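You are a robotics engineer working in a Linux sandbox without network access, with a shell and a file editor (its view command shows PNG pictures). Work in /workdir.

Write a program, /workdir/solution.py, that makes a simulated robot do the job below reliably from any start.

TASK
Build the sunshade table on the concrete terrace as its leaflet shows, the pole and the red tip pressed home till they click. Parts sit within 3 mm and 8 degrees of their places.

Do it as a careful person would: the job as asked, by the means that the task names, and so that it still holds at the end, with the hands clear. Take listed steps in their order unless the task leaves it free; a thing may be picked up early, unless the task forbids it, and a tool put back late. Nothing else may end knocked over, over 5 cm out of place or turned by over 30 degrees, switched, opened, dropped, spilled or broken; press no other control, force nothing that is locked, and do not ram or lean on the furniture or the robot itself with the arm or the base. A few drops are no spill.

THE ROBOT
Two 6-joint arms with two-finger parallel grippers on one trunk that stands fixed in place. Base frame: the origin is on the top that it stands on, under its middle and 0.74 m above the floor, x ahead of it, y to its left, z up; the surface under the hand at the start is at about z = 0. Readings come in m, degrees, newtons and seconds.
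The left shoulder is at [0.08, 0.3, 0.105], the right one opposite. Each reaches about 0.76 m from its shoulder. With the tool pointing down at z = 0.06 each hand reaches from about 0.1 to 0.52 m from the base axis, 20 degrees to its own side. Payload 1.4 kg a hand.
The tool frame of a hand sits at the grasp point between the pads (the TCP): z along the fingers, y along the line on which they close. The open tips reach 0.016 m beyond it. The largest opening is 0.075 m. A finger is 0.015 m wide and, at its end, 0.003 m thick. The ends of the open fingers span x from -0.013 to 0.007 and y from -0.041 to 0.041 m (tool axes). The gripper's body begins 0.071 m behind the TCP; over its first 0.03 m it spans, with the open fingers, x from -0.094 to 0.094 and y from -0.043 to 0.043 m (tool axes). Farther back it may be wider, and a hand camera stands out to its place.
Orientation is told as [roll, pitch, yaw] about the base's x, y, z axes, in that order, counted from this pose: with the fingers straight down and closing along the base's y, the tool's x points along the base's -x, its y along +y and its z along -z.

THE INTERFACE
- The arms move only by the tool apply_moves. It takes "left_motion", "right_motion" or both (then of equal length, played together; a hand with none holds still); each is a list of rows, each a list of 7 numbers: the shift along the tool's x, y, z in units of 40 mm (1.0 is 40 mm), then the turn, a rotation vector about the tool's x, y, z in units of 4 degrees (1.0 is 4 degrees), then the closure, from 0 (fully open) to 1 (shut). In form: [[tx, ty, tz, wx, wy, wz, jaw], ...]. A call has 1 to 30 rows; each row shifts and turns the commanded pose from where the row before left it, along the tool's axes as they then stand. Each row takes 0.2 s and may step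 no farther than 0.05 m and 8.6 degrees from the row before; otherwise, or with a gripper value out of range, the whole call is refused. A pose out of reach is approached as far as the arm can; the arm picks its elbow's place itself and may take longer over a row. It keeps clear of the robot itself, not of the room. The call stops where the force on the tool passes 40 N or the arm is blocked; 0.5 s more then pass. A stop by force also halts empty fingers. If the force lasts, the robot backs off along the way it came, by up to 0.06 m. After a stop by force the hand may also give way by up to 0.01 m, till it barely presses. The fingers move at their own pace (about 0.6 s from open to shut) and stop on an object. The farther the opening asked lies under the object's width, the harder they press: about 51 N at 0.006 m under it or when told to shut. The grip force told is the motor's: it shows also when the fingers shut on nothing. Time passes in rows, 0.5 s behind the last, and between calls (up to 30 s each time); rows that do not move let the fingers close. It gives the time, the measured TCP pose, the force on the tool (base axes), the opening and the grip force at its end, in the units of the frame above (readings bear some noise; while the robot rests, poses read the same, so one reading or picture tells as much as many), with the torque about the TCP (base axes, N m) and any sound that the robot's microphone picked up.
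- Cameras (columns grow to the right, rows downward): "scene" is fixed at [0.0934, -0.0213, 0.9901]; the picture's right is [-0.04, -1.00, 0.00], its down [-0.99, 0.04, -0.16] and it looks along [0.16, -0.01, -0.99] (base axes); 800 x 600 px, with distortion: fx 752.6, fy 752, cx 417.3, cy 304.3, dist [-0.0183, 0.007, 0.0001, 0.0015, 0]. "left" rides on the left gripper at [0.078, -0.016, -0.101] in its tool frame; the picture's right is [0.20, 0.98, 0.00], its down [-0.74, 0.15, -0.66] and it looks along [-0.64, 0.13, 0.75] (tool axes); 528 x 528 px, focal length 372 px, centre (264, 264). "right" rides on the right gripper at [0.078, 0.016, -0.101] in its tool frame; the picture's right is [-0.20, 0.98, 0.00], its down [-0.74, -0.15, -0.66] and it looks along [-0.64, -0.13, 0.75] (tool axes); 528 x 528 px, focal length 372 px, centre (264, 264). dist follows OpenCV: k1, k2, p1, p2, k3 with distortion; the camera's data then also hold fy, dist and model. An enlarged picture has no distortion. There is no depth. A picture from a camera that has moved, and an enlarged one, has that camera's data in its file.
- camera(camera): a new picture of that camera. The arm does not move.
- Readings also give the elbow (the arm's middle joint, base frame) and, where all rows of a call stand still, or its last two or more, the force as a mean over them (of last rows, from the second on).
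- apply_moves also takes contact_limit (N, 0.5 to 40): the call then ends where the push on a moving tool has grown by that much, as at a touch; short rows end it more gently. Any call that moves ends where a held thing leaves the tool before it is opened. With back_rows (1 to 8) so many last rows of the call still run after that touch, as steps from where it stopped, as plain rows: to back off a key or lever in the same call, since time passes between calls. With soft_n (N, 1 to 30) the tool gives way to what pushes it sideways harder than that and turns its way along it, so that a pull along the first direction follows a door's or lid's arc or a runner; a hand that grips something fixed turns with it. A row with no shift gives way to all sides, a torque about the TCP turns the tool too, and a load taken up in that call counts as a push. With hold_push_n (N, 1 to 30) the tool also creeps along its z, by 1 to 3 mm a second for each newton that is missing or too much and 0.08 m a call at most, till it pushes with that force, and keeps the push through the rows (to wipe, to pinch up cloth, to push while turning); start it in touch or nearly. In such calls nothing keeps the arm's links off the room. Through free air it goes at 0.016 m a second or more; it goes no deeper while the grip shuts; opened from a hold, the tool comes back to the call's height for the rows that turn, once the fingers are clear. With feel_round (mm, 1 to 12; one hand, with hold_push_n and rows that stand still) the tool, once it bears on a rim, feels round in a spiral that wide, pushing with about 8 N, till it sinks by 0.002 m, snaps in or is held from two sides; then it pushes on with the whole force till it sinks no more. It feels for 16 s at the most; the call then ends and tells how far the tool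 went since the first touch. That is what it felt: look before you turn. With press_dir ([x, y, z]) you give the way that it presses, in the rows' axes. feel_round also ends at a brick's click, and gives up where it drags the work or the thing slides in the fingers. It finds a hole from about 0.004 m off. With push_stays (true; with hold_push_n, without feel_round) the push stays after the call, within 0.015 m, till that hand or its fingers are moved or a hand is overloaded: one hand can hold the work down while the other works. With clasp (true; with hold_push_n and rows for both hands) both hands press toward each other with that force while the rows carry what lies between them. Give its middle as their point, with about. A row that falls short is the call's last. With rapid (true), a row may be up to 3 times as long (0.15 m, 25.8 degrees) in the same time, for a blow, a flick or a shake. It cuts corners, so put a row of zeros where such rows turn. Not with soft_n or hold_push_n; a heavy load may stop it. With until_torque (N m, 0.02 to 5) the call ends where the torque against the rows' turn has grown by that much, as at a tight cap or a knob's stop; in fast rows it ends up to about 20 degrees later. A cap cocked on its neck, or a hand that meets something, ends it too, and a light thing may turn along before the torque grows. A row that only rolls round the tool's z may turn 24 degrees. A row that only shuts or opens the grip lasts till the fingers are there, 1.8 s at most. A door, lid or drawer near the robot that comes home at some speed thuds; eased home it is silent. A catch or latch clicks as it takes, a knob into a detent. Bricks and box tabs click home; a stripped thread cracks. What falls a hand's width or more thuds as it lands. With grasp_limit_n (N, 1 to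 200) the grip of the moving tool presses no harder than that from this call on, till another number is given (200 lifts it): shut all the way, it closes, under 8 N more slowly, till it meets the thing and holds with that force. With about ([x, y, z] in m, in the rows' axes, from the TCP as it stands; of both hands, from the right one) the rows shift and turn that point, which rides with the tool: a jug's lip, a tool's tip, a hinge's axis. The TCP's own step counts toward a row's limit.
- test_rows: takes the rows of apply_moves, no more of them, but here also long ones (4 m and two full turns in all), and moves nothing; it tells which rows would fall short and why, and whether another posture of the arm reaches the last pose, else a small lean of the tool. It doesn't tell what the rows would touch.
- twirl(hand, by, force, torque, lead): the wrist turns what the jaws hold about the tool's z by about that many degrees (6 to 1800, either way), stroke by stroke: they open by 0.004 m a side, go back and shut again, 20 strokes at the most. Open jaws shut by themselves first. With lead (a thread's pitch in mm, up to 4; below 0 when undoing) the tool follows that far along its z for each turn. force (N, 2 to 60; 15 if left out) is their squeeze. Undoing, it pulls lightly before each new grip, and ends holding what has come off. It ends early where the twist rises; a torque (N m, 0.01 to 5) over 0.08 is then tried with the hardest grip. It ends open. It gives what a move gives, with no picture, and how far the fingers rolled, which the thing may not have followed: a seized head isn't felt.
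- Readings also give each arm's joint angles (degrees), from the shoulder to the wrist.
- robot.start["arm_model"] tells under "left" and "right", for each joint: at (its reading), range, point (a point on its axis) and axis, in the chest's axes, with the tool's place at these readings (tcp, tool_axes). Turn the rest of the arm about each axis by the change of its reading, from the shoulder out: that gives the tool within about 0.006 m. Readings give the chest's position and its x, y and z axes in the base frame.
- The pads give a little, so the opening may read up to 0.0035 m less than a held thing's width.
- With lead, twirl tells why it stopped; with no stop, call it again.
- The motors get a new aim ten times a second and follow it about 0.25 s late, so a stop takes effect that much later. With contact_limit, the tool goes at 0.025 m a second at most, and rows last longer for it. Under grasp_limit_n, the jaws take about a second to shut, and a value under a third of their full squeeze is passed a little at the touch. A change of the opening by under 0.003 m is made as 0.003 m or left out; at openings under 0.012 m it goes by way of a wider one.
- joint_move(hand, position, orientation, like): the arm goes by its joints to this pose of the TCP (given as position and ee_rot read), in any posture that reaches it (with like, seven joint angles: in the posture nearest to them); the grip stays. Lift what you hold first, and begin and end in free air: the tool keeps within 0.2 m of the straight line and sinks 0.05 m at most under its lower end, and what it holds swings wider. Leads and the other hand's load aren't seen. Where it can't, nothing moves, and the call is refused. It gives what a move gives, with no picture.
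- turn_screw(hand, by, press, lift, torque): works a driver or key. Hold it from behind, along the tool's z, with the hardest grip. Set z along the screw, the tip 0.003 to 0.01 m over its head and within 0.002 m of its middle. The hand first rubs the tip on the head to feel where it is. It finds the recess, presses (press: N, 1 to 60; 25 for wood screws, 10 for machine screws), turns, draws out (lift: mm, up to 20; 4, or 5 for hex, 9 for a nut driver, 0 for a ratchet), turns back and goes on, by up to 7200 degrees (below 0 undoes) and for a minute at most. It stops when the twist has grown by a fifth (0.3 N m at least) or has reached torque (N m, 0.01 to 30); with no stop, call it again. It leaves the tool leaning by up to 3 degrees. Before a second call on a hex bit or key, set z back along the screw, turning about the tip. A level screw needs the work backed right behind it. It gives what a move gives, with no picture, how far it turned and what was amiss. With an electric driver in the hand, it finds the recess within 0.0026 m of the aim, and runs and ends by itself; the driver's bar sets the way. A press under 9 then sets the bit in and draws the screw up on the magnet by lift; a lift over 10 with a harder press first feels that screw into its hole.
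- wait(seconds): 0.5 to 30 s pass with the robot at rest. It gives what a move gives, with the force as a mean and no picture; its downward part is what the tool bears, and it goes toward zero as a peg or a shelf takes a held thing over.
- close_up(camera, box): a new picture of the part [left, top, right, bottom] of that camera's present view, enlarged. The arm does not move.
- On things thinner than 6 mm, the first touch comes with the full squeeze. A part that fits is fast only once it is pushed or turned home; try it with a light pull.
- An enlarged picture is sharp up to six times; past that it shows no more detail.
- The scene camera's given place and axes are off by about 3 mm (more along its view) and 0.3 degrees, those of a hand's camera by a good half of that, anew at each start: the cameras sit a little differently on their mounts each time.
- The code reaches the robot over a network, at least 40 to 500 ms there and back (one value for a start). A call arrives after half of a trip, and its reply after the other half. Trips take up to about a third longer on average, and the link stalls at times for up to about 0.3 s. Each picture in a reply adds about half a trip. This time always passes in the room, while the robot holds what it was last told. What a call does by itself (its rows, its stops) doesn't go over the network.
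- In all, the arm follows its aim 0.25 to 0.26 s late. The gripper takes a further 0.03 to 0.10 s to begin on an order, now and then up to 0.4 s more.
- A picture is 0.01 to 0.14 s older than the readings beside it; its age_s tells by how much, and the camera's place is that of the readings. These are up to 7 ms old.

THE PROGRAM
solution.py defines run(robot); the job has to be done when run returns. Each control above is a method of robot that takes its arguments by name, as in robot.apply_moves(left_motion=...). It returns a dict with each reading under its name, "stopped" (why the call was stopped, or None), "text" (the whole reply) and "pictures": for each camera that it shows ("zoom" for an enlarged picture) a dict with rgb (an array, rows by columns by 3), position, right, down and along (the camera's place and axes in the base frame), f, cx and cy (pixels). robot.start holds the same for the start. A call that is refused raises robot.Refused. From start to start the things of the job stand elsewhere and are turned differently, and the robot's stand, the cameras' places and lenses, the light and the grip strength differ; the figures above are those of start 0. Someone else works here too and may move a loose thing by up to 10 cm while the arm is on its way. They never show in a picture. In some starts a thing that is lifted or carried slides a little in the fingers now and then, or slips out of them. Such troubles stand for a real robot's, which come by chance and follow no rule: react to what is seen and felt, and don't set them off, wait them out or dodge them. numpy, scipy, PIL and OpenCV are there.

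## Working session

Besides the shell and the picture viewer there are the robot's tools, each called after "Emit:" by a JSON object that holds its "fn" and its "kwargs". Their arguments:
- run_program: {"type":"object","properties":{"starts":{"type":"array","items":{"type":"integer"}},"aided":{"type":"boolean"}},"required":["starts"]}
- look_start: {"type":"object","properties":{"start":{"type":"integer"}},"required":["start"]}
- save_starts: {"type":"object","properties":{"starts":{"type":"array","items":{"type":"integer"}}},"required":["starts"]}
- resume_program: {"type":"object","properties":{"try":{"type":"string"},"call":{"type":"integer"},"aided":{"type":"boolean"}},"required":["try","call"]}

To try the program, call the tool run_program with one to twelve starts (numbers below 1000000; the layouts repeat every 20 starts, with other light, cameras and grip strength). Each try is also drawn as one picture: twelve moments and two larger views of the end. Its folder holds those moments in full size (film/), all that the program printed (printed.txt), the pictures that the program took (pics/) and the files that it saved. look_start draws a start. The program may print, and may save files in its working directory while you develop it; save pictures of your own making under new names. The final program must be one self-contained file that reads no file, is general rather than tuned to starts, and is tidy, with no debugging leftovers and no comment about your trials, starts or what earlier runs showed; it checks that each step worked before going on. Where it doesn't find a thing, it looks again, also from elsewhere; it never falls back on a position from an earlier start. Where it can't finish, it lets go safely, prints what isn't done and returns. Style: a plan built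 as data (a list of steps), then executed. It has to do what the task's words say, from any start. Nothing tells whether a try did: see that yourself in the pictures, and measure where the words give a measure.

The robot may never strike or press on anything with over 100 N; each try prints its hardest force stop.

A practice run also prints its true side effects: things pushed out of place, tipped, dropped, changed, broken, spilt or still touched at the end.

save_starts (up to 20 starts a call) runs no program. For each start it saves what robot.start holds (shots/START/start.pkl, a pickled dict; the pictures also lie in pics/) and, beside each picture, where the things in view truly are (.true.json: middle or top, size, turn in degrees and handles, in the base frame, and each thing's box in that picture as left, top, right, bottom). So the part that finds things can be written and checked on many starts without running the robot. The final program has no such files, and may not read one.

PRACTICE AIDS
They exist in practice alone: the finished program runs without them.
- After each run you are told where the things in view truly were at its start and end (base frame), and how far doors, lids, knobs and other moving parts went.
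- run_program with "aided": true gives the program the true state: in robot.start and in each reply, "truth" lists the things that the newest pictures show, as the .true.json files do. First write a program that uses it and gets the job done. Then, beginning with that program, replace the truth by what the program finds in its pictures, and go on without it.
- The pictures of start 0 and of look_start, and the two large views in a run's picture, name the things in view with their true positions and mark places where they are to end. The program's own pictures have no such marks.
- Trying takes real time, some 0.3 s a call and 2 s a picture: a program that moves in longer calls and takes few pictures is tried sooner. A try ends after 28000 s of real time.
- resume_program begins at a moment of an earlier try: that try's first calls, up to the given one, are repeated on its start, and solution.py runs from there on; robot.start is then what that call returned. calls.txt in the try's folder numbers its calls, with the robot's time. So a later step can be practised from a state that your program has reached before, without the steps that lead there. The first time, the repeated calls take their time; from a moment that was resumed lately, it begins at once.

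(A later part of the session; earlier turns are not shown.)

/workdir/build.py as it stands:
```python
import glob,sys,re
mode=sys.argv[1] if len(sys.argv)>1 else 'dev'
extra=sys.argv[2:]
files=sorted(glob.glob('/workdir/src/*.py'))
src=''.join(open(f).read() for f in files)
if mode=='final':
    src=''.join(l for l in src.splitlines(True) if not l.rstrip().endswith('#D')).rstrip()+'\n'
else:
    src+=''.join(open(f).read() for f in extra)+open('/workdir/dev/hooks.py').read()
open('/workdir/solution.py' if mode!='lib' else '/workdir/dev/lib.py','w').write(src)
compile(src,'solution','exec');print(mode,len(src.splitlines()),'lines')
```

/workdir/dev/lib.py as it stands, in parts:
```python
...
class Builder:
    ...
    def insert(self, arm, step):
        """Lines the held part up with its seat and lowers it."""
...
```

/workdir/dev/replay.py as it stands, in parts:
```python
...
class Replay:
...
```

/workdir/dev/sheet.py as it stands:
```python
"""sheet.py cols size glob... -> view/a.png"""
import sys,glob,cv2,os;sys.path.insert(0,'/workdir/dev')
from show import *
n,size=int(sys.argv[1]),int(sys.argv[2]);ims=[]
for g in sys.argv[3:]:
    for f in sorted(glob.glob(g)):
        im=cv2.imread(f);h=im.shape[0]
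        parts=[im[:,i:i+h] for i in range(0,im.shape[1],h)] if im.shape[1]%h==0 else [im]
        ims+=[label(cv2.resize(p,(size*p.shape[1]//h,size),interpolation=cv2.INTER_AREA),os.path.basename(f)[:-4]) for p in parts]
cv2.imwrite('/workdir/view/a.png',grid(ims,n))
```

Emit:
{"fn": "run_program", "kwargs": {"starts": [20,22,23,24,26,27,28,29,30,31,32,33], "aided": true}}

```text
start 20: the program ran to its end; ended at 1186 s after 724 calls; force stops 0; side effects: none; picture: runs/023_start20/film.png
truly, at the start (base frame, m): toy stool middle [0.247, -0.026, 0.025], turned -84.0 degrees; toy stool middle [0.327, -0.31, 0.013], turned -153.0 degrees; short paper sleeve middle [0.241, 0.05, 0.021], turned 106.0 degrees; round table top middle [0.38, 0.17, 0.015], turned -90.0 degrees; large canopy middle [0.38, -0.147, 0.027], turned -90.0 degrees; small canopy middle [0.241, -0.289, 0.018], turned 42.0 degrees; bamboo pole middle [0.385, 0.262, 0.084], turned 90.0 degrees; sunshade tip middle [0.241, 0.262, 0.013], turned 106.0 degrees; tower staircase middle [0.275, -0.5, 0.035], turned -90.0 degrees; water chute middle [0.438, -0.567, 0.048], turned -90.0 degrees; wooden parts holder middle [0.41, -0.575, 0.044], turned -90.0 degrees; beaded lane line middle [0.375, -0.575, 0.023], turned -90.0 degrees; sunshade work board middle [0.34, 0.02, 0.012], turned -90.0 degrees; concrete terrace middle [0.33, 0.02, 0.015], turned -90.0 degrees; slide tower middle [0.275, -0.58, 0.041], turned -90.0 degrees; sunshade table leaflet middle [0.586, 0.017, 0.133], turned -92.0 degrees
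truly, at the end (base frame, m): toy stool middle [0.33, 0.068, 0.029], turned -54.0 degrees; toy stool middle [0.33, -0.028, 0.029], turned 22.0 degrees; short paper sleeve middle [0.33, 0.021, 0.039], turned 92.0 degrees; round table top middle [0.329, 0.02, 0.058], turned -99.0 degrees; long paper sleeve middle [0.329, 0.02, 0.087], turned 114.0 degrees; large canopy middle [0.33, 0.018, 0.109], turned -90.0 degrees; small canopy middle [0.329, 0.021, 0.132], turned 150.0 degrees; bamboo pole middle [0.33, 0.02, 0.084], turned 50.0 degrees; sunshade tip middle [0.33, 0.02, 0.158], turned 81.0 degrees; tower staircase middle [0.275, -0.5, 0.035], turned -90.0 degrees; slide tower middle [0.275, -0.58, 0.041], turned -90.0 degrees; beaded lane line middle [0.375, -0.575, 0.023], turned -90.0 degrees; striped lifebuoy middle [0.225, -0.645, 0.007], turned -90.0 degrees; wooden parts holder middle [0.41, -0.575, 0.044], turned -90.0 degrees; water chute middle [0.438, -0.567, 0.048], turned -90.0 degrees; sunshade table leaflet middle [0.586, 0.017, 0.133], turned -92.0 degrees
The sunshade table is built.

start 22: the program ran to its end; ended at 1455 s after 802 calls; force stops 0; side effects: none; picture: runs/023_start22/film.png
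truly, at the start (base frame, m): toy stool middle [0.173, 0.139, 0.025], turned 156.0 degrees; toy stool middle [0.191, -0.015, 0.025], turned -18.0 degrees; short paper sleeve middle [0.316, 0.285, 0.015], turned 176.0 degrees; round table top middle [0.33, 0.12, 0.015], turned -90.0 degrees; long paper sleeve middle [0.156, 0.214, 0.025], turned -46.0 degrees; large canopy middle [0.33, -0.197, 0.027], turned -90.0 degrees; small canopy middle [0.349, -0.323, 0.02], turned 0.0 degrees; bamboo pole middle [0.335, 0.212, 0.084], turned 90.0 degrees; sunshade tip middle [0.154, -0.078, 0.007], turned 142.0 degrees; sunshade table leaflet middle [0.544, 0.089, 0.133], turned -91.0 degrees; concrete terrace middle [0.28, -0.03, 0.015], turned -90.0 degrees; sunshade work board middle [0.29, -0.03, 0.012], turned -90.0 degrees
truly, at the end (base frame, m): toy stool middle [0.28, -0.078, 0.029], turned 126.0 degrees; toy stool middle [0.28, 0.018, 0.029], turned -8.0 degrees; short paper sleeve middle [0.28, -0.029, 0.039], turned 118.0 degrees; round table top middle [0.281, -0.03, 0.058], turned -110.0 degrees; large canopy middle [0.282, -0.031, 0.109], turned -51.0 degrees; small canopy middle [0.281, -0.029, 0.132], turned 70.0 degrees; bamboo pole middle [0.28, -0.03, 0.084], turned 11.0 degrees; sunshade tip middle [0.28, -0.03, 0.158], turned -63.0 degrees
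The sunshade table is built.

start 23: the program ran to its end; ended at 1572 s after 836 calls; force stops 0; side effects: none; picture: runs/023_start23/film.png
truly, at the start (base frame, m): toy stool middle [0.188, 0.102, 0.013], turned 86.0 degrees; toy stool middle [0.226, -0.162, 0.025], turned -101.0 degrees; short paper sleeve middle [0.34, 0.264, 0.021], turned -101.0 degrees; round table top middle [0.38, 0.17, 0.015], turned -90.0 degrees; long paper sleeve middle [0.326, 0.187, 0.031], turned 100.0 degrees; large canopy middle [0.38, -0.147, 0.027], turned -90.0 degrees; bamboo pole middle [0.385, 0.262, 0.084], turned 90.0 degrees; sunshade tip middle [0.231, 0.142, 0.013], turned 108.0 degrees; tower staircase middle [0.275, -0.5, 0.035], turned -90.0 degrees; water chute middle [0.438, -0.567, 0.048], turned -90.0 degrees; wooden parts holder middle [0.41, -0.575, 0.044], turned -90.0 degrees; sunshade work board middle [0.34, 0.02, 0.012], turned -90.0 degrees; beaded lane line middle [0.375, -0.575, 0.023], turned -90.0 degrees; concrete terrace middle [0.33, 0.02, 0.015], turned -90.0 degrees; slide tower middle [0.275, -0.58, 0.041], turned -90.0 degrees; sunshade table leaflet middle [0.594, -0.03, 0.133], turned -91.0 degrees
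truly, at the end (base frame, m): toy stool middle [0.33, -0.027, 0.029], turned -79.0 degrees; toy stool middle [0.33, 0.069, 0.029], turned -131.0 degrees; long paper sleeve middle [0.33, 0.02, 0.087], turned 72.0 degrees; large canopy middle [0.331, 0.019, 0.109], turned -50.0 degrees; small canopy middle [0.331, 0.021, 0.132], turned -11.0 degrees; sunshade tip middle [0.33, 0.021, 0.158], turned 90.0 degrees; slide tower middle [0.275, -0.58, 0.041], turned -90.0 degrees; tower staircase middle [0.275, -0.5, 0.035], turned -90.0 degrees; concrete terrace middle [0.33, 0.021, 0.015], turned -90.0 degrees; sunshade work board middle [0.34, 0.02, 0.012], turned -90.0 degrees
The sunshade table is built.

start 24: the program ran to its end; ended at 1199 s after 774 calls; force stops 0; side effects: none; picture: runs/023_start24/film.png
truly, at the start (base frame, m): toy stool middle [0.225, -0.227, 0.025], turned -17.0 degrees; toy stool middle [0.372, -0.315, 0.025], turned -78.0 degrees; short paper sleeve middle [0.231, -0.1, 0.021], turned 56.0 degrees; round table top middle [0.38, 0.12, 0.015], turned -90.0 degrees; long paper sleeve middle [0.339, 0.216, 0.031], turned 65.0 degrees; large canopy middle [0.38, -0.197, 0.027], turned -90.0 degrees; small canopy middle [0.231, -0.329, 0.018], turned 83.0 degrees; bamboo pole middle [0.385, 0.212, 0.084], turned 90.0 degrees; sunshade tip middle [0.343, 0.309, 0.007], turned -107.0 degrees; concrete terrace middle [0.33, -0.03, 0.015], turned -90.0 degrees; tower staircase middle [0.275, -0.55, 0.035], turned -90.0 degrees; sunshade work board middle [0.34, -0.03, 0.012], turned -90.0 degrees; water chute middle [0.438, -0.617, 0.048], turned -90.0 degrees; wooden parts holder middle [0.41, -0.625, 0.044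], turned -90.0 degrees; beaded lane line middle [0.375, -0.625, 0.023], turned -90.0 degrees; sunshade table leaflet middle [0.583, -0.002, 0.133], turned -92.0 degrees
truly, at the end (base frame, m): toy stool middle [0.33, -0.079, 0.029], turned -46.0 degrees; toy stool middle [0.33, 0.018, 0.029], turned -38.0 degrees; short paper sleeve middle [0.329, -0.03, 0.039], turned 79.0 degrees; large canopy middle [0.331, -0.031, 0.109], turned -50.0 degrees; small canopy middle [0.329, -0.03, 0.132], turned -169.0 degrees; sunshade tip middle [0.33, -0.03, 0.158], turned 105.0 degrees; tower staircase middle [0.275, -0.55, 0.035], turned -90.0 degrees; slide tower middle [0.275, -0.63, 0.041], turned -90.0 degrees; water chute middle [0.438, -0.617, 0.048], turned -90.0 degrees; beaded lane line middle [0.375, -0.625, 0.023], turned -90.0 degrees; wooden parts holder middle [0.41, -0.625, 0.044], turned -90.0 degrees
The sunshade table is built.

start 26: the program ran to its end; ended at 1655 s after 870 calls; force stops 0; side effects: none; picture: runs/023_start26/film.png
truly, at the start (base frame, m): toy stool middle [0.144, -0.211, 0.025], turned 110.0 degrees; toy stool middle [0.133, -0.058, 0.025], turned 87.0 degrees; short paper sleeve middle [0.229, 0.295, 0.021], turned 46.0 degrees; round table top middle [0.28, 0.17, 0.015], turned -90.0 degrees; long paper sleeve middle [0.111, 0.052, 0.025], turned 21.0 degrees; large canopy middle [0.28, -0.147, 0.027], turned -90.0 degrees; small canopy middle [0.225, -0.277, 0.02], turned 161.0 degrees; bamboo pole middle [0.285, 0.262, 0.084], turned 90.0 degrees; sunshade tip middle [0.37, 0.287, 0.007], turned 107.0 degrees; sunshade table leaflet middle [0.514, 0.062, 0.133], turned -91.0 degrees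; water chute middle [0.338, -0.567, 0.048], turned -90.0 degrees; wooden parts holder middle [0.31, -0.575, 0.044], turned -90.0 degrees; beaded lane line middle [0.275, -0.575, 0.023], turned -90.0 degrees; tower staircase middle [0.175, -0.5, 0.035], turned -90.0 degrees; sunshade work board middle [0.24, 0.02, 0.012], turned -90.0 degrees; concrete terrace middle [0.23, 0.02, 0.015], turned -90.0 degrees
truly, at the end (base frame, m): toy stool middle [0.23, -0.027, 0.029], turned 70.0 degrees; toy stool middle [0.23, 0.069, 0.029], turned 77.0 degrees; short paper sleeve middle [0.23, 0.02, 0.039], turned 33.0 degrees; round table top middle [0.23, 0.02, 0.058], turned 10.0 degrees; large canopy middle [0.23, 0.019, 0.109], turned -90.0 degrees; small canopy middle [0.229, 0.021, 0.132], turned 150.0 degrees; sunshade tip middle [0.23, 0.021, 0.158], turned 123.0 degrees; water chute middle [0.338, -0.567, 0.048], turned -90.0 degrees; beaded lane line middle [0.275, -0.575, 0.023], turned -90.0 degrees; wooden parts holder middle [0.31, -0.575, 0.044], turned -90.0 degrees; slide tower middle [0.175, -0.58, 0.041], turned -90.0 degrees; striped lifebuoy middle [0.125, -0.645, 0.007], turned -90.0 degrees
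The sunshade table is built.

start 27: the program ran to its end; ended at 1533 s after 806 calls; force stops 0; side effects: none; picture: runs/023_start27/film.png
truly, at the start (base frame, m): toy stool middle [0.18, -0.114, 0.025], turned -70.0 degrees; toy stool middle [0.134, -0.162, 0.025], turned 13.0 degrees; short paper sleeve middle [0.207, 0.316, 0.021], turned -126.0 degrees; round table top middle [0.28, 0.17, 0.015], turned -90.0 degrees; long paper sleeve middle [0.216, 0.198, 0.031], turned -36.0 degrees; large canopy middle [0.28, -0.147, 0.027], turned -90.0 degrees; small canopy middle [0.278, -0.274, 0.02], turned 20.0 degrees; bamboo pole middle [0.285, 0.262, 0.084], turned 90.0 degrees; sunshade tip middle [0.145, 0.087, 0.013], turned 17.0 degrees; wooden parts holder middle [0.31, -0.575, 0.044], turned -90.0 degrees; sunshade table leaflet middle [0.484, -0.001, 0.133], turned -90.0 degrees; tower staircase middle [0.175, -0.5, 0.035], turned -90.0 degrees; sunshade work board middle [0.24, 0.02, 0.012], turned -90.0 degrees; concrete terrace middle [0.23, 0.02, 0.015], turned -90.0 degrees
truly, at the end (base frame, m): toy stool middle [0.229, 0.068, 0.029], turned -10.0 degrees; toy stool middle [0.229, -0.029, 0.029], turned -17.0 degrees; short paper sleeve middle [0.23, 0.02, 0.039], turned 106.0 degrees; round table top middle [0.229, 0.02, 0.058], turned 39.0 degrees; large canopy middle [0.231, 0.018, 0.109], turned -50.0 degrees; small canopy middle [0.23, 0.02, 0.132], turned 110.0 degrees; sunshade tip middle [0.23, 0.02, 0.158], turned 54.0 degrees; tower staircase middle [0.175, -0.5, 0.035], turned -90.0 degrees; wooden parts holder middle [0.31, -0.575, 0.044], turned -90.0 degrees; sunshade work board middle [0.24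, 0.02, 0.012], turned -90.0 degrees; concrete terrace middle [0.23, 0.019, 0.015], turned -90.0 degrees
The sunshade table is built.

start 28: the program ran to its end; ended at 1276 s after 774 calls; force stops 0; side effects: none; picture: runs/023_start28/film.png
truly, at the start (base frame, m): toy stool middle [0.228, 0.012, 0.025], turned 164.0 degrees; toy stool middle [0.265, -0.12, 0.025], turned -90.0 degrees; short paper sleeve middle [0.208, 0.353, 0.015], turned -154.0 degrees; round table top middle [0.38, 0.22, 0.015], turned -90.0 degrees; long paper sleeve middle [0.45, 0.36, 0.031], turned -60.0 degrees; large canopy middle [0.38, -0.097, 0.027], turned -90.0 degrees; small canopy middle [0.328, -0.212, 0.02], turned -169.0 degrees; bamboo pole middle [0.385, 0.312, 0.084], turned 90.0 degrees; sunshade tip middle [0.307, 0.266, 0.013], turned 47.0 degrees; water chute middle [0.438, -0.517, 0.048], turned -90.0 degrees; wooden parts holder middle [0.41, -0.525, 0.044], turned -90.0 degrees; beaded lane line middle [0.375, -0.525, 0.023], turned -90.0 degrees; sunshade work board middle [0.34, 0.07, 0.012], turned -90.0 degrees; concrete terrace middle [0.33, 0.07, 0.015], turned -90.0 degrees; sunshade table leaflet middle [0.593, 0.098, 0.133], turned -92.0 degrees
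truly, at the end (base frame, m): toy stool middle [0.33, 0.118, 0.029], turned -155.0 degrees; toy stool middle [0.33, 0.022, 0.029], turned -110.0 degrees; short paper sleeve middle [0.33, 0.07, 0.039], turned 108.0 degrees; round table top middle [0.33, 0.07, 0.058], turned -99.0 degrees; large canopy middle [0.33, 0.068, 0.109], turned -90.0 degrees; small canopy middle [0.329, 0.069, 0.132], turned -130.0 degrees; bamboo pole middle [0.33, 0.07, 0.084], turned 50.0 degrees; sunshade tip middle [0.33, 0.07, 0.158], turned 120.0 degrees; concrete terrace middle [0.33, 0.07, 0.015], turned -90.0 degrees; sunshade work board middle [0.34, 0.07, 0.012], turned -90.0 degrees
The sunshade table is built.

start 29: the program ran to its end; ended at 1350 s after 911 calls; force stops 0; side effects: none; picture: runs/023_start29/film.png
truly, at the start (base frame, m): toy stool middle [0.249, -0.298, 0.025], turned -146.0 degrees; toy stool middle [0.191, -0.227, 0.013], turned -78.0 degrees; short paper sleeve middle [0.282, 0.252, 0.021], turned 75.0 degrees; round table top middle [0.38, 0.12, 0.015], turned -90.0 degrees; long paper sleeve middle [0.439, 0.22, 0.031], turned 12.0 degrees; large canopy middle [0.363, -0.178, 0.027], turned 89.0 degrees; small canopy middle [0.328, -0.324, 0.02], turned 159.0 degrees; bamboo pole middle [0.385, 0.212, 0.084], turned 90.0 degrees; sunshade tip middle [0.243, 0.022, 0.013], turned 126.0 degrees; concrete terrace middle [0.33, -0.03, 0.015], turned -90.0 degrees; tower staircase middle [0.275, -0.55, 0.035], turned -90.0 degrees; sunshade work board middle [0.34, -0.03, 0.012], turned -90.0 degrees; sunshade table leaflet middle [0.592, -0.039, 0.133], turned -90.0 degrees; water chute middle [0.438, -0.617, 0.048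], turned -90.0 degrees; wooden parts holder middle [0.41, -0.625, 0.044], turned -90.0 degrees; beaded lane line middle [0.375, -0.625, 0.023], turned -90.0 degrees
truly, at the end (base frame, m): toy stool middle [0.33, 0.018, 0.029], turned -66.0 degrees; toy stool middle [0.33, -0.078, 0.029], turned 110.0 degrees; round table top middle [0.33, -0.03, 0.058], turned 42.0 degrees; large canopy middle [0.33, -0.028, 0.109], turned 110.0 degrees; small canopy middle [0.329, -0.03, 0.132], turned -170.0 degrees; bamboo pole middle [0.33, -0.03, 0.084], turned 29.0 degrees; sunshade tip middle [0.33, -0.03, 0.158], turned -80.0 degrees; tower staircase middle [0.275, -0.55, 0.035], turned -90.0 degrees; slide tower middle [0.275, -0.63, 0.041], turned -90.0 degrees; beaded lane line middle [0.375, -0.625, 0.023], turned -90.0 degrees; water chute middle [0.438, -0.617, 0.048], turned -90.0 degrees; wooden parts holder middle [0.41, -0.625, 0.044], turned -90.0 degrees; striped lifebuoy middle [0.225, -0.695, 0.007], turned -90.0 degrees
The sunshade table is built.

start 30: the program ran to its end; ended at 47 s after 10 calls; force stops 0; side effects: none; picture: runs/023_start30/film.png
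truly, at the start (base frame, m): toy stool middle [0.247, -0.13, 0.025], turned -108.0 degrees; toy stool middle [0.595, -0.262, 0.025], turned 160.0 degrees; short paper sleeve middle [0.248, 0.211, 0.015], turned 132.0 degrees; round table top middle [0.29, 0.035, 0.015], turned -45.0 degrees; long paper sleeve middle [0.144, 0.01, 0.031], turned -9.0 degrees; large canopy middle [0.514, -0.189, 0.027], turned -45.0 degrees; small canopy middle [0.511, -0.385, 0.018], turned -12.0 degrees; bamboo pole middle [0.228, 0.104, 0.084], turned 135.0 degrees; sunshade tip middle [0.313, -0.183, 0.013], turned 53.0 degrees; concrete terrace middle [0.361, -0.106, 0.015], turned -45.0 degrees; sunshade work board middle [0.368, -0.099, 0.012], turned -45.0 degrees; sunshade table leaflet middle [0.552, 0.069, 0.133], turned -43.0 degrees
truly, at the end (base frame, m): toy stool middle [0.247, -0.13, 0.025], turned -108.0 degrees; toy stool middle [0.595, -0.262, 0.025], turned 160.0 degrees; short paper sleeve middle [0.248, 0.211, 0.015], turned 132.0 degrees; round table top middle [0.29, 0.035, 0.015], turned -45.0 degrees; long paper sleeve middle [0.144, 0.01, 0.031], turned -9.0 degrees; large canopy middle [0.514, -0.189, 0.027], turned -45.0 degrees; small canopy middle [0.511, -0.385, 0.018], turned -12.0 degrees; bamboo pole middle [0.228, 0.104, 0.084], turned 135.0 degrees; sunshade tip middle [0.313, -0.183, 0.013], turned 53.0 degrees; concrete terrace middle [0.361, -0.106, 0.015], turned -45.0 degrees; sunshade work board middle [0.368, -0.099, 0.012], turned -45.0 degrees
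Cannot go on: no free way for the left arm
Not done: stool into the left well; stool into the right well; pole into the terrace; short sleeve onto the pole; table top onto the pole; long sleeve onto the pole; large canopy onto the pole; small canopy onto the pole; red tip onto the pole

start 31: the program ran to its end; ended at 2871 s after 849 calls; force stops 0; side effects: none; picture: runs/023_start31/film.png
truly, at the start (base frame, m): toy stool middle [0.373, -0.262, 0.025], turned -80.0 degrees; toy stool middle [0.183, 0.056, 0.013], turned 65.0 degrees; short paper sleeve middle [0.252, 0.273, 0.021], turned 135.0 degrees; round table top middle [0.38, 0.17, 0.015], turned -90.0 degrees; long paper sleeve middle [0.277, -0.092, 0.031], turned -154.0 degrees; large canopy middle [0.412, -0.151, 0.027], turned 171.0 degrees; small canopy middle [0.208, -0.174, 0.018], turned -102.0 degrees; bamboo pole middle [0.383, 0.257, 0.084], turned 92.0 degrees; sunshade tip middle [0.373, 0.303, 0.013], turned -112.0 degrees; tower staircase middle [0.275, -0.5, 0.035], turned -90.0 degrees; water chute middle [0.438, -0.567, 0.048], turned -90.0 degrees; wooden parts holder middle [0.41, -0.575, 0.044], turned -90.0 degrees; beaded lane line middle [0.375, -0.575, 0.023], turned -90.0 degrees; sunshade work board middle [0.34, 0.02, 0.012], turned -90.0 degrees; concrete terrace middle [0.33, 0.02, 0.015], turned -90.0 degrees; slide tower middle [0.275, -0.58, 0.041], turned -90.0 degrees
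truly, at the end (base frame, m): toy stool middle [0.254, 0.255, 0.029], turned -24.0 degrees; toy stool middle [0.277, 0.162, 0.029], turned 161.0 degrees; short paper sleeve middle [0.131, 0.437, 0.021], turned 149.0 degrees; round table top middle [0.279, 0.367, 0.015], turned -77.0 degrees; long paper sleeve middle [0.24, 0.088, 0.031], turned -141.0 degrees; large canopy middle [0.385, 0.062, 0.027], turned -176.0 degrees; small canopy middle [0.187, -0.022, 0.018], turned -67.0 degrees; bamboo pole middle [0.259, 0.452, 0.084], turned 115.0 degrees; tower staircase middle [0.275, -0.5, 0.035], turned -90.0 degrees; slide tower middle [0.275, -0.58, 0.041], turned -90.0 degrees; beaded lane line middle [0.375, -0.575, 0.023], turned -90.0 degrees; striped lifebuoy middle [0.225, -0.645, 0.007], turned -90.0 degrees; wooden parts holder middle [0.41, -0.575, 0.044], turned -90.0 degrees; water chute middle [0.438, -0.567, 0.048], turned -90.0 degrees
stool into the left well: the stool is no longer where it was
pole into the terrace: the bamboo pole is no longer where it was
pole into the terrace: the bamboo pole is nowhere to be seen
pole into the terrace: the bamboo pole is nowhere to be seen
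pole into the terrace: the bamboo pole is nowhere to be seen
pole into the terrace: the bamboo pole is nowhere to be seen
pole into the terrace: the bamboo pole is nowhere to be seen
pole into the terrace: the bamboo pole is nowhere to be seen
pole into the terrace: the bamboo pole is nowhere to be seen
Not done: pole into the terrace; short sleeve onto the pole; table top onto the pole; long sleeve onto the pole; large canopy onto the pole; small canopy onto the pole; red tip onto the pole

start 32: the program ran to its end; ended at 1882 s after 992 calls; force stops 0; side effects: none; picture: runs/023_start32/film.png
truly, at the start (base frame, m): toy stool middle [0.287, -0.267, 0.025], turned -113.0 degrees; toy stool middle [0.23, 0.061, 0.025], turned 121.0 degrees; short paper sleeve middle [0.421, 0.24, 0.007], turned 179.0 degrees; round table top middle [0.38, 0.07, 0.015], turned -90.0 degrees; long paper sleeve middle [0.335, 0.215, 0.031], turned -47.0 degrees; large canopy middle [0.417, -0.287, 0.027], turned 171.0 degrees; small canopy middle [0.286, -0.375, 0.02], turned -23.0 degrees; bamboo pole middle [0.385, 0.162, 0.084], turned 90.0 degrees; sunshade tip middle [0.25, 0.141, 0.013], turned 146.0 degrees; concrete terrace middle [0.33, -0.08, 0.015], turned -90.0 degrees; sunshade work board middle [0.34, -0.08, 0.012], turned -90.0 degrees; sunshade table leaflet middle [0.606, -0.062, 0.133], turned -91.0 degrees; tower staircase middle [0.275, -0.6, 0.035], turned -90.0 degrees; water chute middle [0.438, -0.667, 0.048], turned -90.0 degrees; wooden parts holder middle [0.41, -0.675, 0.044], turned -90.0 degrees; beaded lane line middle [0.375, -0.675, 0.023], turned -90.0 degrees
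truly, at the end (base frame, m): toy stool middle [0.33, -0.032, 0.029], turned -73.0 degrees; toy stool middle [0.33, -0.127, 0.029], turned 121.0 degrees; round table top middle [0.33, -0.079, 0.058], turned 31.0 degrees; large canopy middle [0.328, -0.08, 0.109], turned -170.0 degrees; small canopy middle [0.33, -0.08, 0.132], turned 29.0 degrees; sunshade tip middle [0.33, -0.08, 0.158], turned -178.0 degrees; tower staircase middle [0.275, -0.6, 0.035], turned -90.0 degrees; beaded lane line middle [0.375, -0.675, 0.023], turned -90.0 degrees; water chute middle [0.438, -0.667, 0.048], turned -90.0 degrees; wooden parts holder middle [0.41, -0.675, 0.044], turned -90.0 degrees; striped lifebuoy middle [0.225, -0.745, 0.007], turned -90.0 degrees
red tip onto the pole: the red tip sits badly in the fingers
red tip onto the pole: the red tip sits badly in the fingers
The sunshade table is built.

start 33: the program ran to its end; ended at 1101 s after 735 calls; force stops 0; side effects: none; picture: runs/023_start33/film.png
truly, at the start (base frame, m): toy stool middle [0.315, 0.025, 0.025], turned -2.0 degrees; toy stool middle [0.234, -0.032, 0.025], turned -88.0 degrees; short paper sleeve middle [0.45, 0.146, 0.021], turned -100.0 degrees; round table top middle [0.38, 0.07, 0.015], turned -90.0 degrees; long paper sleeve middle [0.253, 0.201, 0.031], turned -31.0 degrees; large canopy middle [0.414, -0.232, 0.027], turned -1.0 degrees; small canopy middle [0.347, -0.366, 0.02], turned -78.0 degrees; bamboo pole middle [0.385, 0.162, 0.084], turned 90.0 degrees; sunshade tip middle [0.367, 0.254, 0.007], turned 79.0 degrees; sunshade table leaflet middle [0.595, -0.166, 0.133], turned -91.0 degrees; concrete terrace middle [0.33, -0.08, 0.015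], turned -90.0 degrees; sunshade work board middle [0.34, -0.08, 0.012], turned -90.0 degrees; tower staircase middle [0.275, -0.6, 0.035], turned -90.0 degrees; water chute middle [0.438, -0.667, 0.048], turned -90.0 degrees; wooden parts holder middle [0.41, -0.675, 0.044], turned -90.0 degrees; beaded lane line middle [0.375, -0.675, 0.023], turned -90.0 degrees
truly, at the end (base frame, m): toy stool middle [0.33, -0.128, 0.029], turned -73.0 degrees; toy stool middle [0.33, -0.032, 0.029], turned -58.0 degrees; short paper sleeve middle [0.33, -0.079, 0.039], turned -104.0 degrees; round table top middle [0.329, -0.08, 0.058], turned -109.0 degrees; large canopy middle [0.331, -0.079, 0.109], turned 30.0 degrees; small canopy middle [0.33, -0.08, 0.132], turned 18.0 degrees; bamboo pole middle [0.329, -0.08, 0.084], turned 19.0 degrees; sunshade tip middle [0.329, -0.08, 0.158], turned 61.0 degrees; tower staircase middle [0.275, -0.6, 0.035], turned -90.0 degrees; water chute middle [0.438, -0.667, 0.048], turned -90.0 degrees; slide tower middle [0.275, -0.68, 0.041], turned -90.0 degrees
short sleeve onto the pole: the short blue sleeve is no longer where it was
Not done: turning the small canopy true
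```

```bash
cd /workdir && tail -22 runs/023_start30/log.txt | cut -c1-200; echo; grep -v -E 'support|cal |joints allow' runs/023_start31/log.txt | cut -c1-190 | head -90
```

```text
[10 15s] terrace [0.1 0.  0. ] 0.0 deg 0.99 490
[10 29s] Traceback (most recent call last):
  File "solution.py", line 2130, in run
    builder.bench.prepare()
    ~~~~~~~~~~~~~~~~~~~~~^^
  File "solution.py", line 1191, in prepare
    if not any(self.calibrate(arm) for _ in range(3)):
           ~~~^^^^^^^^^^^^^^^^^^^^^^^^^^^^^^^^^^^^^^^
  File "solution.py", line 1191, in <genexpr>
    if not any(self.calibrate(arm) for _ in range(3)):
               ~~~~~~~~~~~~~~^^^^^
  File "solution.py", line 1140, in calibrate
    self.room.travel(arm, tried[-1], margin)
    ~~~~~~~~~~~~~~~~^^^^^^^^^^^^^^^^^^^^^^^^
  File "solution.py", line 1025, in travel
    arm.follow(self.route(arm, goal, margin))
               ~~~~~~~~~~^^^^^^^^^^^^^^^^^^^
  File "solution.py", line 1014, in route
    raise Trouble('no free way for the %s arm' % arm.hand)
<run_path>.Trouble: no free way for the left arm


[7 11s] terrace [ 0.1 -0.1  0. ] 0.0 deg 0.98 490
[34 22s] terrace [0. 0. 0.] 0.0 deg 0.98 490
[34 22s] errors [ 0.1  4.5 -4.7] [ 0.5 -0.8  0.4  0.1  0.6 -0.1 -0.5  1.5 -0.7] [2.2 0.7 2.6] [ 0.1 -0.1 -0.2] 0.06623100346064922 [0.9 1.  1. ]
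[60 33s] terrace [-0. -0.  0.] 0.0 deg 0.98 490
[60 33s] errors [-0.8  2.2 -2.8] [-0.5 -0.6 -0.3 -0.1  0.2  0.2 -0.4 -0.5 -1.6] [-0.   0.2 -2.6] [ 0.1 -0.  -0. ] -0.22389981230720812 [1. 1. 1.]
[60 33s] ===== stool into the left well
[62 33s] terrace [ 0. -0.  0.] 0.0 deg 0.98 490
[63 34s]   at large canopy [  84.  -170.8   27. ] tilt 0.3 err [ 1.9  0.2 -0. ] true tilt 0
[64 36s]   propped 0.72 for 0.71 tilt 7.8
[65 37s]   propped 0.22 for 0.20 tilt 2.3
[65 38s]   MISSING small canopy
[66 38s]   at round table top [ 49.9 150.1  15.2] tilt 0.1 err [-0.   0.1  0.2] true tilt 0
[67 43s]   at stool [  42.8 -281.2   24.5] tilt 0.8 err [-0.3  0.8 -0.5] true tilt 0
[68 46s]   at stool [-146.4   36.6   13.1] tilt 86.1 err [0.6 0.6 0.1] true tilt 86
[69 48s]   at short blue sleeve [-78.  252.9  20.9] tilt 0.3 err [ 0.1 -0.  -0.1] true tilt 0
[70 51s]   propped 0.40 for 0.35 tilt 6.6
[71 53s]   propped 0.37 for 0.34 tilt 6.6
[72 54s]   propped 0.51 for 0.37 tilt 9.4
[73 56s]   propped 0.25 for 0.27 tilt 89.0
[73 56s]   MISSING long pink sleeve
[74 59s]   at red tip [ 42.5 283.   12.9] tilt 90.1 err [-0.4  0.  -0.1] true tilt 90
[76 126s]   propped 0.63 for 0.66 tilt 88.7
[77 129s]   propped 0.64 for 0.68 tilt 88.6
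[78 132s]   propped 0.42 for 0.32 tilt 87.6
[79 135s]   propped 0.40 for 0.18 tilt 82.3
[79 135s]   at bamboo pole [ 80.9 199.5  10.1] tilt 91.3 err [ 28.  -37.5 -73.9] true tilt 5
[81 135s] terrace [-0. -0.  0.] -0.0 deg 0.99 490
[82 137s]   propped 0.68 for 0.65 tilt 8.1
[83 139s]   propped 0.21 for 0.22 tilt 1.8
[83 139s]   at small canopy [-121.6 -194.1   17. ] tilt 7.7 err [ 0.3 -0.  -1. ] true tilt 8
[84 140s]   at long pink sleeve [ -52.9 -111.9   30.8] tilt 0.5 err [ 0.   0.1 -0.2] true tilt 0
[84 141s] plan stool right 0.6
[84 142s] plan stool None inf
[84 144s]   via [188.1 345.9  11.8] [0.6 0.8 0.1] left 10.3, onward 6.8
[87 145s]   propped 0.26 for 0.25 tilt 1.8
[87 145s]   relook [-0.7 -7.3  0. ]
[87 145s] TROUBLE the stool is no longer where it was
[89 145s] ===== stool into the left well
[92 146s] terrace [0. 0. 0.] 0.0 deg 0.98 490
[93 147s]   at stool [   0.5 -226.3   24.4] tilt 1.2 err [-0.6  0.7 -0.6] true tilt 0
[93 149s] plan stool right 1.4
[93 150s] plan stool None inf
[93 151s]   via [188.1 345.9  11.8] [0.6 0.8 0.1] left 12.5, onward 8.2
[93 151s]   via [196.8 341.8  11.8] [0.2 1.  0.1] left 11.4, onward 6.9
[97 152s]   relook [-1.1 -1.6  0.7]
[103 152s]   gripped right width 26.9 of 28.0 left 0.5
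[110 152s]   in hand [-0.1 -0.2  0.3] [ 0.1 -0.7 -0. ] width 26.9
[113 153s]   in hand [ 0.2  0.  -0.3] [-0.1 -0.2  0. ] width 26.9
[116 155s]   outcomes [(4, array([-0.3, -0.4]))]
[116 155s]   line up [ 0.2  0.8 11.4] tilt [-0.3 -0.4] drift [-0.1  0.2 -1.2] ways [-138.9  135.1] [[97, 100], [81, 96]]
[126 155s]   entered, left -0.9
[128 156s]   measured [0.1 0.1 4.6] tilt [-0.7  0.7] turn -0.0
[131 156s]   lowered, left 0.3 drop 0 lever 20
[140 160s]   measured [ 0.  -0.4 -0.4] tilt [1.6 0.8] turn 0.0
[140 160s]   TRUE stool [ 0. 48. 29.] {'yaw': -38.0, 'tilt': 0} terrace [330.  20.  15.] {'yaw': -90.0, 'tilt': 0}
[140 160s] ===== stool into the right well
[146 161s] terrace [-0. -0.  0.] 0.0 deg 0.98 464
[146 162s] plan stool None inf
[146 163s]   via [188.1 345.9  11.8] [0.6 0.8 0.1] left 10.4, onward 6.9
[150 166s]   propped 0.60 for 0.47 tilt 108.5
[150 166s]   relook [-9.4 -2.9  0.1]
[157 166s]   gripped left width 26.9 of 28.0 left 0.5
[163 168s]   in hand [-10.2  -0.4   1.3] [-0.  -3.6  0.2] width 26.9
[166 171s]   in hand [ 0.1 -0.2 -0.6] [-0.   0.2  0.1] width 26.9
[187 172s] terrace [-1.3  5.1 -0. ] -0.9 deg 0.17 462
[189 175s] terrace [-45.6  -5.8   0. ] 8.2 deg 0.91 474
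[189 175s] gone large canopy 0.10 0.58 223
[189 175s] gone small canopy 0.13 0.56 141
[189 175s] gone round table top 0.03 0.34 101
[189 175s] gone short blue sleeve 0.02 0.00 109
[189 175s] gone long pink sleeve 0.00 0.00 128
[189 175s] gone red tip 0.08 0.00 78
[190 177s]   at large canopy [  83.8 -169.2   28.5] tilt 0.3 err [15.1 -2.5  1.5] true tilt 0
[192 179s]   propped 0.26 for 0.23 tilt 0.9
[192 179s]   at small canopy [-122.1 -195.9   14.7] tilt 7.8 err [14.1 -6.4 -3.3] true tilt 8
[194 180s]   at round table top [ 51.5 146.5  10.3] tilt 0.6 err [15.1 -7.6 -4.7] true tilt 0
[195 181s]   at short blue sleeve [-76.3 249.7  14.9] tilt 0.1 err [14.9 -7.8 -6.1] true tilt 0
[196 182s]   at long pink sleeve [ -52.8 -111.9   30.9] tilt 0.2 err [13.7 -4.3 -0.1] true tilt 0
[197 184s]   at red tip [ 43.8 282.7  13. ] tilt 91.0 err [14. -4. -0.] true tilt 90
[197 185s] plan stool left 2.7
[200 186s]   relook [-0.3 -3.2  0.7]
[210 186s]   gripped left width 26.6 of 28.0 left -0.3
[215 186s]   in hand [ 0.3 -0.6 -1.5] [-0.5 -0.   0.8] width 26.6
[218 192s]   in hand [-0.3 -0.   0.4] [-0.1 -0.1  0.2] width 26.6
[220 195s]   outcomes [(4, array([-0. ,  0.3]))]
[220 195s]   line up [-0.2 -0.8 12.3] tilt [-0.   0.3] drift [-0.7  0.7  0.1] ways [ 134.6 -133.5] [[91, 99], [90, 99]]
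[238 195s]   entered, left 0.7
[240 195s]   measured [0.4 0.  7.6] tilt [ 0.9 -0.6] turn -0.0
[243 195s]   lowered, left 1.0 drop 0 lever 184
[254 202s]   measured [ 0.   0.2 -0.6] tilt [-1.8 -0.5] turn 0.0
```

View /workdir/runs/023_start31/film.png

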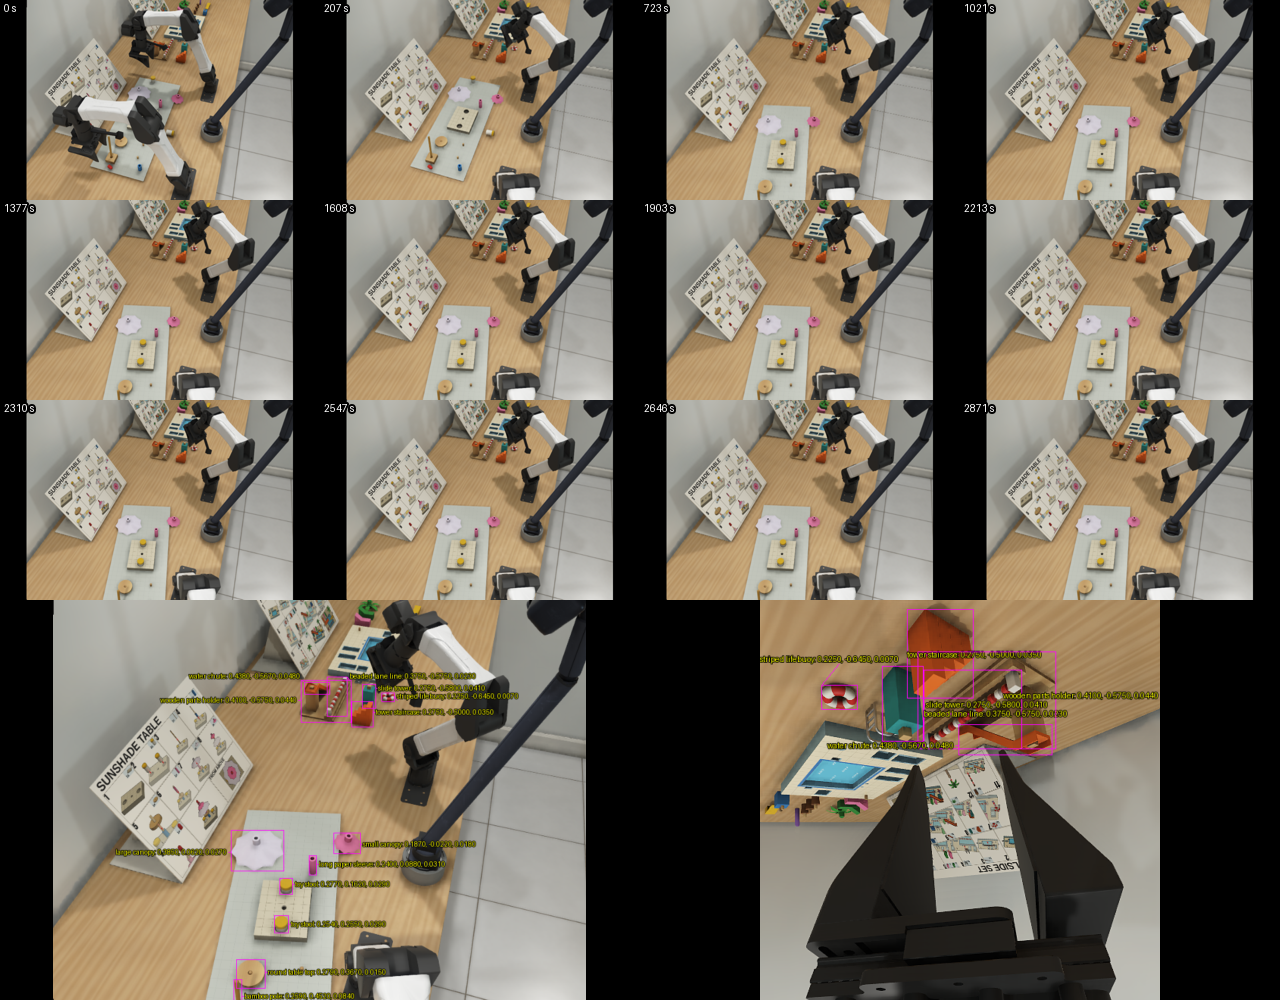

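```bash
cd /workdir && cat > dev/mv.py <<'EOF'
"""mv.py RUN name...: calls at which things truly moved"""
import sys;sys.path.insert(0,'dev')
from replay import *
import numpy as np
rp=Replay(sys.argv[1]);last={}
for i,(n,k,r) in enumerate(rp.calls):
    for t in r.get('truth') or []:
        if t['name'] in sys.argv[2:]:
            v=np.r_[np.array(t['centre'])*1000,t['yaw'],t['tilt']]
            if t['name'] not in last or abs(v-last[t['name']]).max()>2.5:
                print(i+1,n,[x for x in k if 'motion' in x],'t',r.get('t'),t['name'],v,'L',r.get('left_position'),'R',r.get('right_position'));last[t['name']]=v
EOF
python3 dev/mv.py runs/023_start31 'concrete terrace' 'sunshade work board' 'bamboo pole' | cut -c1-220 | head -60; grep -v -E 'support|cal |joints allow|propped' runs/023_start31/log.txt | cut -c1-150 | sed -n 80,135p
```

```text
1 apply_moves ['left_motion'] t 1.9 bamboo pole [383. 257.  84.  92.   5.] L [0.3968, 0.3019, 0.1813] R [0.3969, -0.2954, 0.124]
1 apply_moves ['left_motion'] t 1.9 sunshade work board [340.  20.  12. -90.   0.] L [0.3968, 0.3019, 0.1813] R [0.3969, -0.2954, 0.124]
1 apply_moves ['left_motion'] t 1.9 concrete terrace [330.  20.  15. -90.   0.] L [0.3968, 0.3019, 0.1813] R [0.3969, -0.2954, 0.124]
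149 apply_moves ['left_motion'] t 390.6 bamboo pole [324. 254.  84. 100.   4.] L [0.1718, 0.0515, 0.0598] R [0.1957, -0.4145, 0.1981]
149 apply_moves ['left_motion'] t 390.6 concrete terrace [298.  10.  15. -84.   0.] L [0.1718, 0.0515, 0.0598] R [0.1957, -0.4145, 0.1981]
149 apply_moves ['left_motion'] t 390.6 sunshade work board [308.  11.  12. -84.   0.] L [0.1718, 0.0515, 0.0598] R [0.1957, -0.4145, 0.1981]
164 apply_moves ['left_motion'] t 418.9 bamboo pole [321. 268.  83. 108.  12.] L [0.3424, 0.2468, 0.0791] R [0.1955, -0.4146, 0.1976]
165 apply_moves ['left_motion'] t 423.0 bamboo pole [309. 259.  84. 113.   4.] L [0.2046, 0.3639, 0.0531] R [0.1954, -0.4146, 0.1975]
165 apply_moves ['left_motion'] t 423.0 sunshade work board [294.  15.  12. -82.   0.] L [0.2046, 0.3639, 0.0531] R [0.1954, -0.4146, 0.1975]
216 apply_moves ['left_motion'] t 499.7 bamboo pole [299. 259.  84. 112.   5.] L [0.3191, 0.022, 0.118] R [0.1953, -0.4146, 0.1971]
216 apply_moves ['left_motion'] t 499.7 concrete terrace [284.  14.  15. -82.   0.] L [0.3191, 0.022, 0.118] R [0.1953, -0.4146, 0.1971]
255 apply_moves ['left_motion'] t 556.1 bamboo pole [259. 452.  84. 115.   5.] L [0.2574, 0.6615, 0.1089] R [0.2604, -0.1159, 0.1014]
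255 apply_moves ['left_motion'] t 556.1 concrete terrace [265. 209.  15. -76.   0.] L [0.2574, 0.6615, 0.1089] R [0.2604, -0.1159, 0.1014]
255 apply_moves ['left_motion'] t 556.1 sunshade work board [275. 211.  12. -76.   0.] L [0.2574, 0.6615, 0.1089] R [0.2604, -0.1159, 0.1014]
[261 206s] gone large canopy 0.11 0.00 223
[261 206s] gone small canopy 0.29 0.00 125
[261 206s] gone round table top 0.17 0.05 101
[261 206s] gone short blue sleeve 0.03 0.00 110
[261 206s] gone long pink sleeve 0.06 0.00 135
[261 206s] gone red tip 0.10 0.00 76
[262 208s]   at large canopy [108.6  34.1  28. ] tilt 0.3 err [-17.3 196.2   1. ] true tilt 0
[264 210s]   at small canopy [-101.4  -23.6   13.6] tilt 6.9 err [-19.  193.2  -4.4] true tilt 7
[266 212s]   at round table top [ 47.5 344.5   4.3] tilt 1.5 err [-16.2 189.7 -10.7] true tilt 0
[266 212s]   MISSING short blue sleeve
[267 214s]   at long pink sleeve [-33.1  79.1  30.9] tilt 0.1 err [-19.  194.6  -0.1] true tilt 0
[270 219s]   MISSING red tip
[272 219s] terrace [-4.1 -1.6 -0. ] 5.3 deg 0.23 426
[274 222s] terrace [-9.6 93.1  0. ] -34.9 deg 0.22 445
[274 223s]   MISSING short blue sleeve
[277 229s]   MISSING red tip
[279 230s] terrace [-3.9 -1.6  0. ] 5.1 deg 0.22 428
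[281 233s] terrace [-9.6 93.1  0. ] -34.9 deg 0.22 445
[281 233s]   MISSING short blue sleeve
[284 239s]   MISSING red tip
[287 241s]   at short blue sleeve [-97.4 445.1  15.5] tilt 1.1 err [-25.9 198.6  -5.5] true tilt 0
[287 241s]   MISSING red tip
[292 241s]   MISSING red tip
[297 242s]   MISSING red tip
[300 242s]   MISSING red tip
[304 243s]   MISSING red tip
[307 243s]   MISSING red tip
[311 246s]   at red tip [ 27.6 482.7   7.3] tilt 90.0 err [-18.5 196.7  -5.7] true tilt 90
[312 247s] plan bamboo pole None inf
[312 252s] plan bamboo pole None inf
[312 259s] plan bamboo pole left 153.1
[312 272s]   via [384.4 263.5  10. ] [-0.  0.  1.] left 117.5, onward 7.4
[316 273s]   relook [-9.8 -5.9  0. ]
[316 273s] TROUBLE the bamboo pole is no longer where it was
[318 273s] ===== pole into the terrace
[322 273s] terrace [-4.1 -1.6 -0. ] 5.3 deg 0.21 428
[324 276s] terrace [-9.6 93.1  0. ] -34.7 deg 0.20 445
[329 346s]   MISSING bamboo pole
[331 346s] terrace [-4.  -1.6  0. ] 5.3 deg 0.21 428
[333 349s] terrace [-9.7 93.2  0. ] -35.1 deg 0.21 446
[338 419s]   MISSING bamboo pole
[340 419s] terrace [-4.  -1.6 -0. ] 5.3 deg 0.22 428
[342 422s] terrace [-9.6 93.1  0. ] -34.8 deg 0.23 445
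[347 495s]   MISSING bamboo pole
[355 529s]   MISSING bamboo pole
[360 530s]   MISSING bamboo pole
[366 530s]   MISSING bamboo pole
[368 530s]   MISSING bamboo pole
[372 531s]   MISSING bamboo pole
[375 531s]   MISSING bamboo pole
[379 532s]   MISSING bamboo pole
[381 532s]   MISSING bamboo pole
[385 532s]   MISSING bamboo pole
[389 533s]   MISSING bamboo pole
[391 533s] TROUBLE the bamboo pole is nowhere to be seen
[393 533s] ===== pole into the terrace
```

```bash
cd /workdir && python3 dev/mv.py runs/023_start33 'small canopy' 'large canopy' | cut -c1-220 | tail -8; grep -v -E 'cal |joints allow|propped' runs/023_start33/log.txt | cut -c1-170 | tail -42; grep -E '^\[7[4-9] ' runs/023_start31/log.txt | grep -E 'support'; python3 dev/sheet.py 4 330 runs/023_start31/snap/007[5-9]*pole*
```

```text
622 apply_moves ['right_motion'] t 940.8 small canopy [331. -80. 160. -10.   1.] L [0.3103, 0.021, 0.2085] R [0.3266, -0.0734, 0.186]
623 apply_moves ['right_motion'] t 941.5 small canopy [330. -80. 157. -10.   0.] L [0.3104, 0.021, 0.2086] R [0.3261, -0.0735, 0.184]
625 apply_moves ['right_motion'] t 943.1 small canopy [331. -79. 153. -10.   0.] L [0.3103, 0.0209, 0.2087] R [0.3267, -0.0736, 0.1793]
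629 apply_moves ['right_motion'] t 945.4 small canopy [330. -79. 146. -10.   0.] L [0.3104, 0.0209, 0.209] R [0.3265, -0.0733, 0.1727]
630 apply_moves ['right_motion'] t 946.2 small canopy [330. -79. 140. -10.   0.] L [0.3104, 0.0209, 0.2091] R [0.3264, -0.073, 0.1664]
631 apply_moves ['right_motion'] t 946.9 small canopy [330. -80. 134. -10.   0.] L [0.3105, 0.0209, 0.2092] R [0.3267, -0.0738, 0.1603]
726 apply_moves ['left_motion'] t 1083.7 small canopy [330. -80. 132.  -1.   0.] L [0.3292, -0.0801, 0.1609] R [0.261, -0.0473, 0.2049]
727 apply_moves ['left_motion'] t 1084.7 small canopy [330. -80. 132.  18.   0.] L [0.3287, -0.0786, 0.171] R [0.261, -0.0473, 0.2049]
[597 142s]   gripped right width 16.8 of 17.9 left 0.2
[606 142s]   support small canopy 0.98 0.83 103
[606 142s]   in hand [-0.2  0.6 -0.2] [0.1 0.1 0.2] width 16.8
[609 143s]   support small canopy 1.00 0.84 102
[609 143s]   in hand [-0.1 -0.   0.3] [-0.1  0.1  0. ] width 16.8
[611 144s]   outcomes [(3, array([ 0.3, -0.3]))]
[611 144s]   line up [-1.3 -0.2 12.2] tilt [ 0.3 -0.3] drift [-0.6 -0.4  0.2] ways [148.3] [[100, 67], [97, 86]]
[614 145s]   outcomes [(5, array([ 0.8, -0.3]))]
[614 145s]   line up [-1.  -0.7 12.2] tilt [ 0.8 -0.3] drift [-0.1 -0.7  0.1] ways [148.4  79.3] [[100, 80], [99, 89], [99, 89]]
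[626 145s]   entered, left 0.2
[628 146s]   support small canopy 0.93 0.89 65
[628 146s]   measured [-0.1 -0.2 19.1] tilt [-0.4  0.2] turn -0.2
[632 146s]   lowered, left -0.1 drop 0 lever 54
[640 152s]   support small canopy 0.96 0.98 125
[640 152s]   measured [-0.1  0.1 -1.4] tilt [ 0.8 -0.5] turn 0.2
[640 152s]   TRUE small canopy [  1.   1. 132.] {'yaw': -10.0, 'tilt': 0} terrace [330. -80.  15.] {'yaw': -90.0, 'tilt': 0}
[640 152s] ===== red tip onto the pole
[644 153s]   review large canopy [-0.4  0.4  0.1] turn 0.2
[644 153s]   support large canopy 1.00 0.88 126
[645 154s]   review small canopy [-0.9 -0.6  1.6] turn 0.1
[645 154s]   support small canopy 0.89 1.00 140
[647 154s] terrace [0. 0. 0.] -0.0 deg 0.94 189
[647 156s] plan red tip left 22.7
[650 171s]   relook [-0.7  1.1  0.3]
[650 171s]   support red tip 0.82 1.00 54
[655 171s]   gripped left width 13.4 of 14.0 left 0.4
[661 171s]   support red tip 0.75 0.85 35
[661 171s]   in hand [ 0.3 -0.3 -1. ] [ 0.1 -0.  -0.1] width 13.4
[665 172s]   support red tip 0.83 0.27 33
[665 172s]   in hand [ 0.2 -0.  -0.4] [ 0. -0.  0.] width 13.4
[667 176s]   outcomes [(4, array([-0.4, -0.2]))]
[667 176s]   line up [-0.1 -1.9 15. ] tilt [-0.4 -0.2] drift [-0.7 -1.1 -0. ] ways [ 65.5 177.5] [[84, 79], [79, 87]]
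[712 177s]   entered, left 0.4
[714 177s]   support red tip 0.76 0.85 31
[714 177s]   measured [-0.8 -0.4  6.4] tilt [-0.8  0.3] turn -0.4
[719 177s] TEXT ['heard: snap'] None
[723 177s]   lowered, left 0.4 drop 0 lever 126
[730 177s]   TRUE red tip [  0.   0. 158.] {'yaw': 61.0, 'tilt': 1} terrace [329. -80.  15.] {'yaw': -90.0, 'tilt': 0}
[734 178s]   review large canopy [-0.  0.  0.] turn 0.1
[734 178s]   support large canopy 1.00 0.84 126
[735 179s]   review small canopy [ 0.1  0.7 -2.5] turn 12.3
[735 179s]   support small canopy 0.98 1.00 102
[74 59s]   support red tip 0.88 0.91 78
[75 59s]   support bamboo pole 0.27 0.55 204
[76 126s]   support bamboo pole 0.72 0.95 147
[77 129s]   support bamboo pole 0.74 0.96 147
[78 132s]   support bamboo pole 0.32 0.87 149
[79 135s]   support bamboo pole 0.30 0.93 179
```

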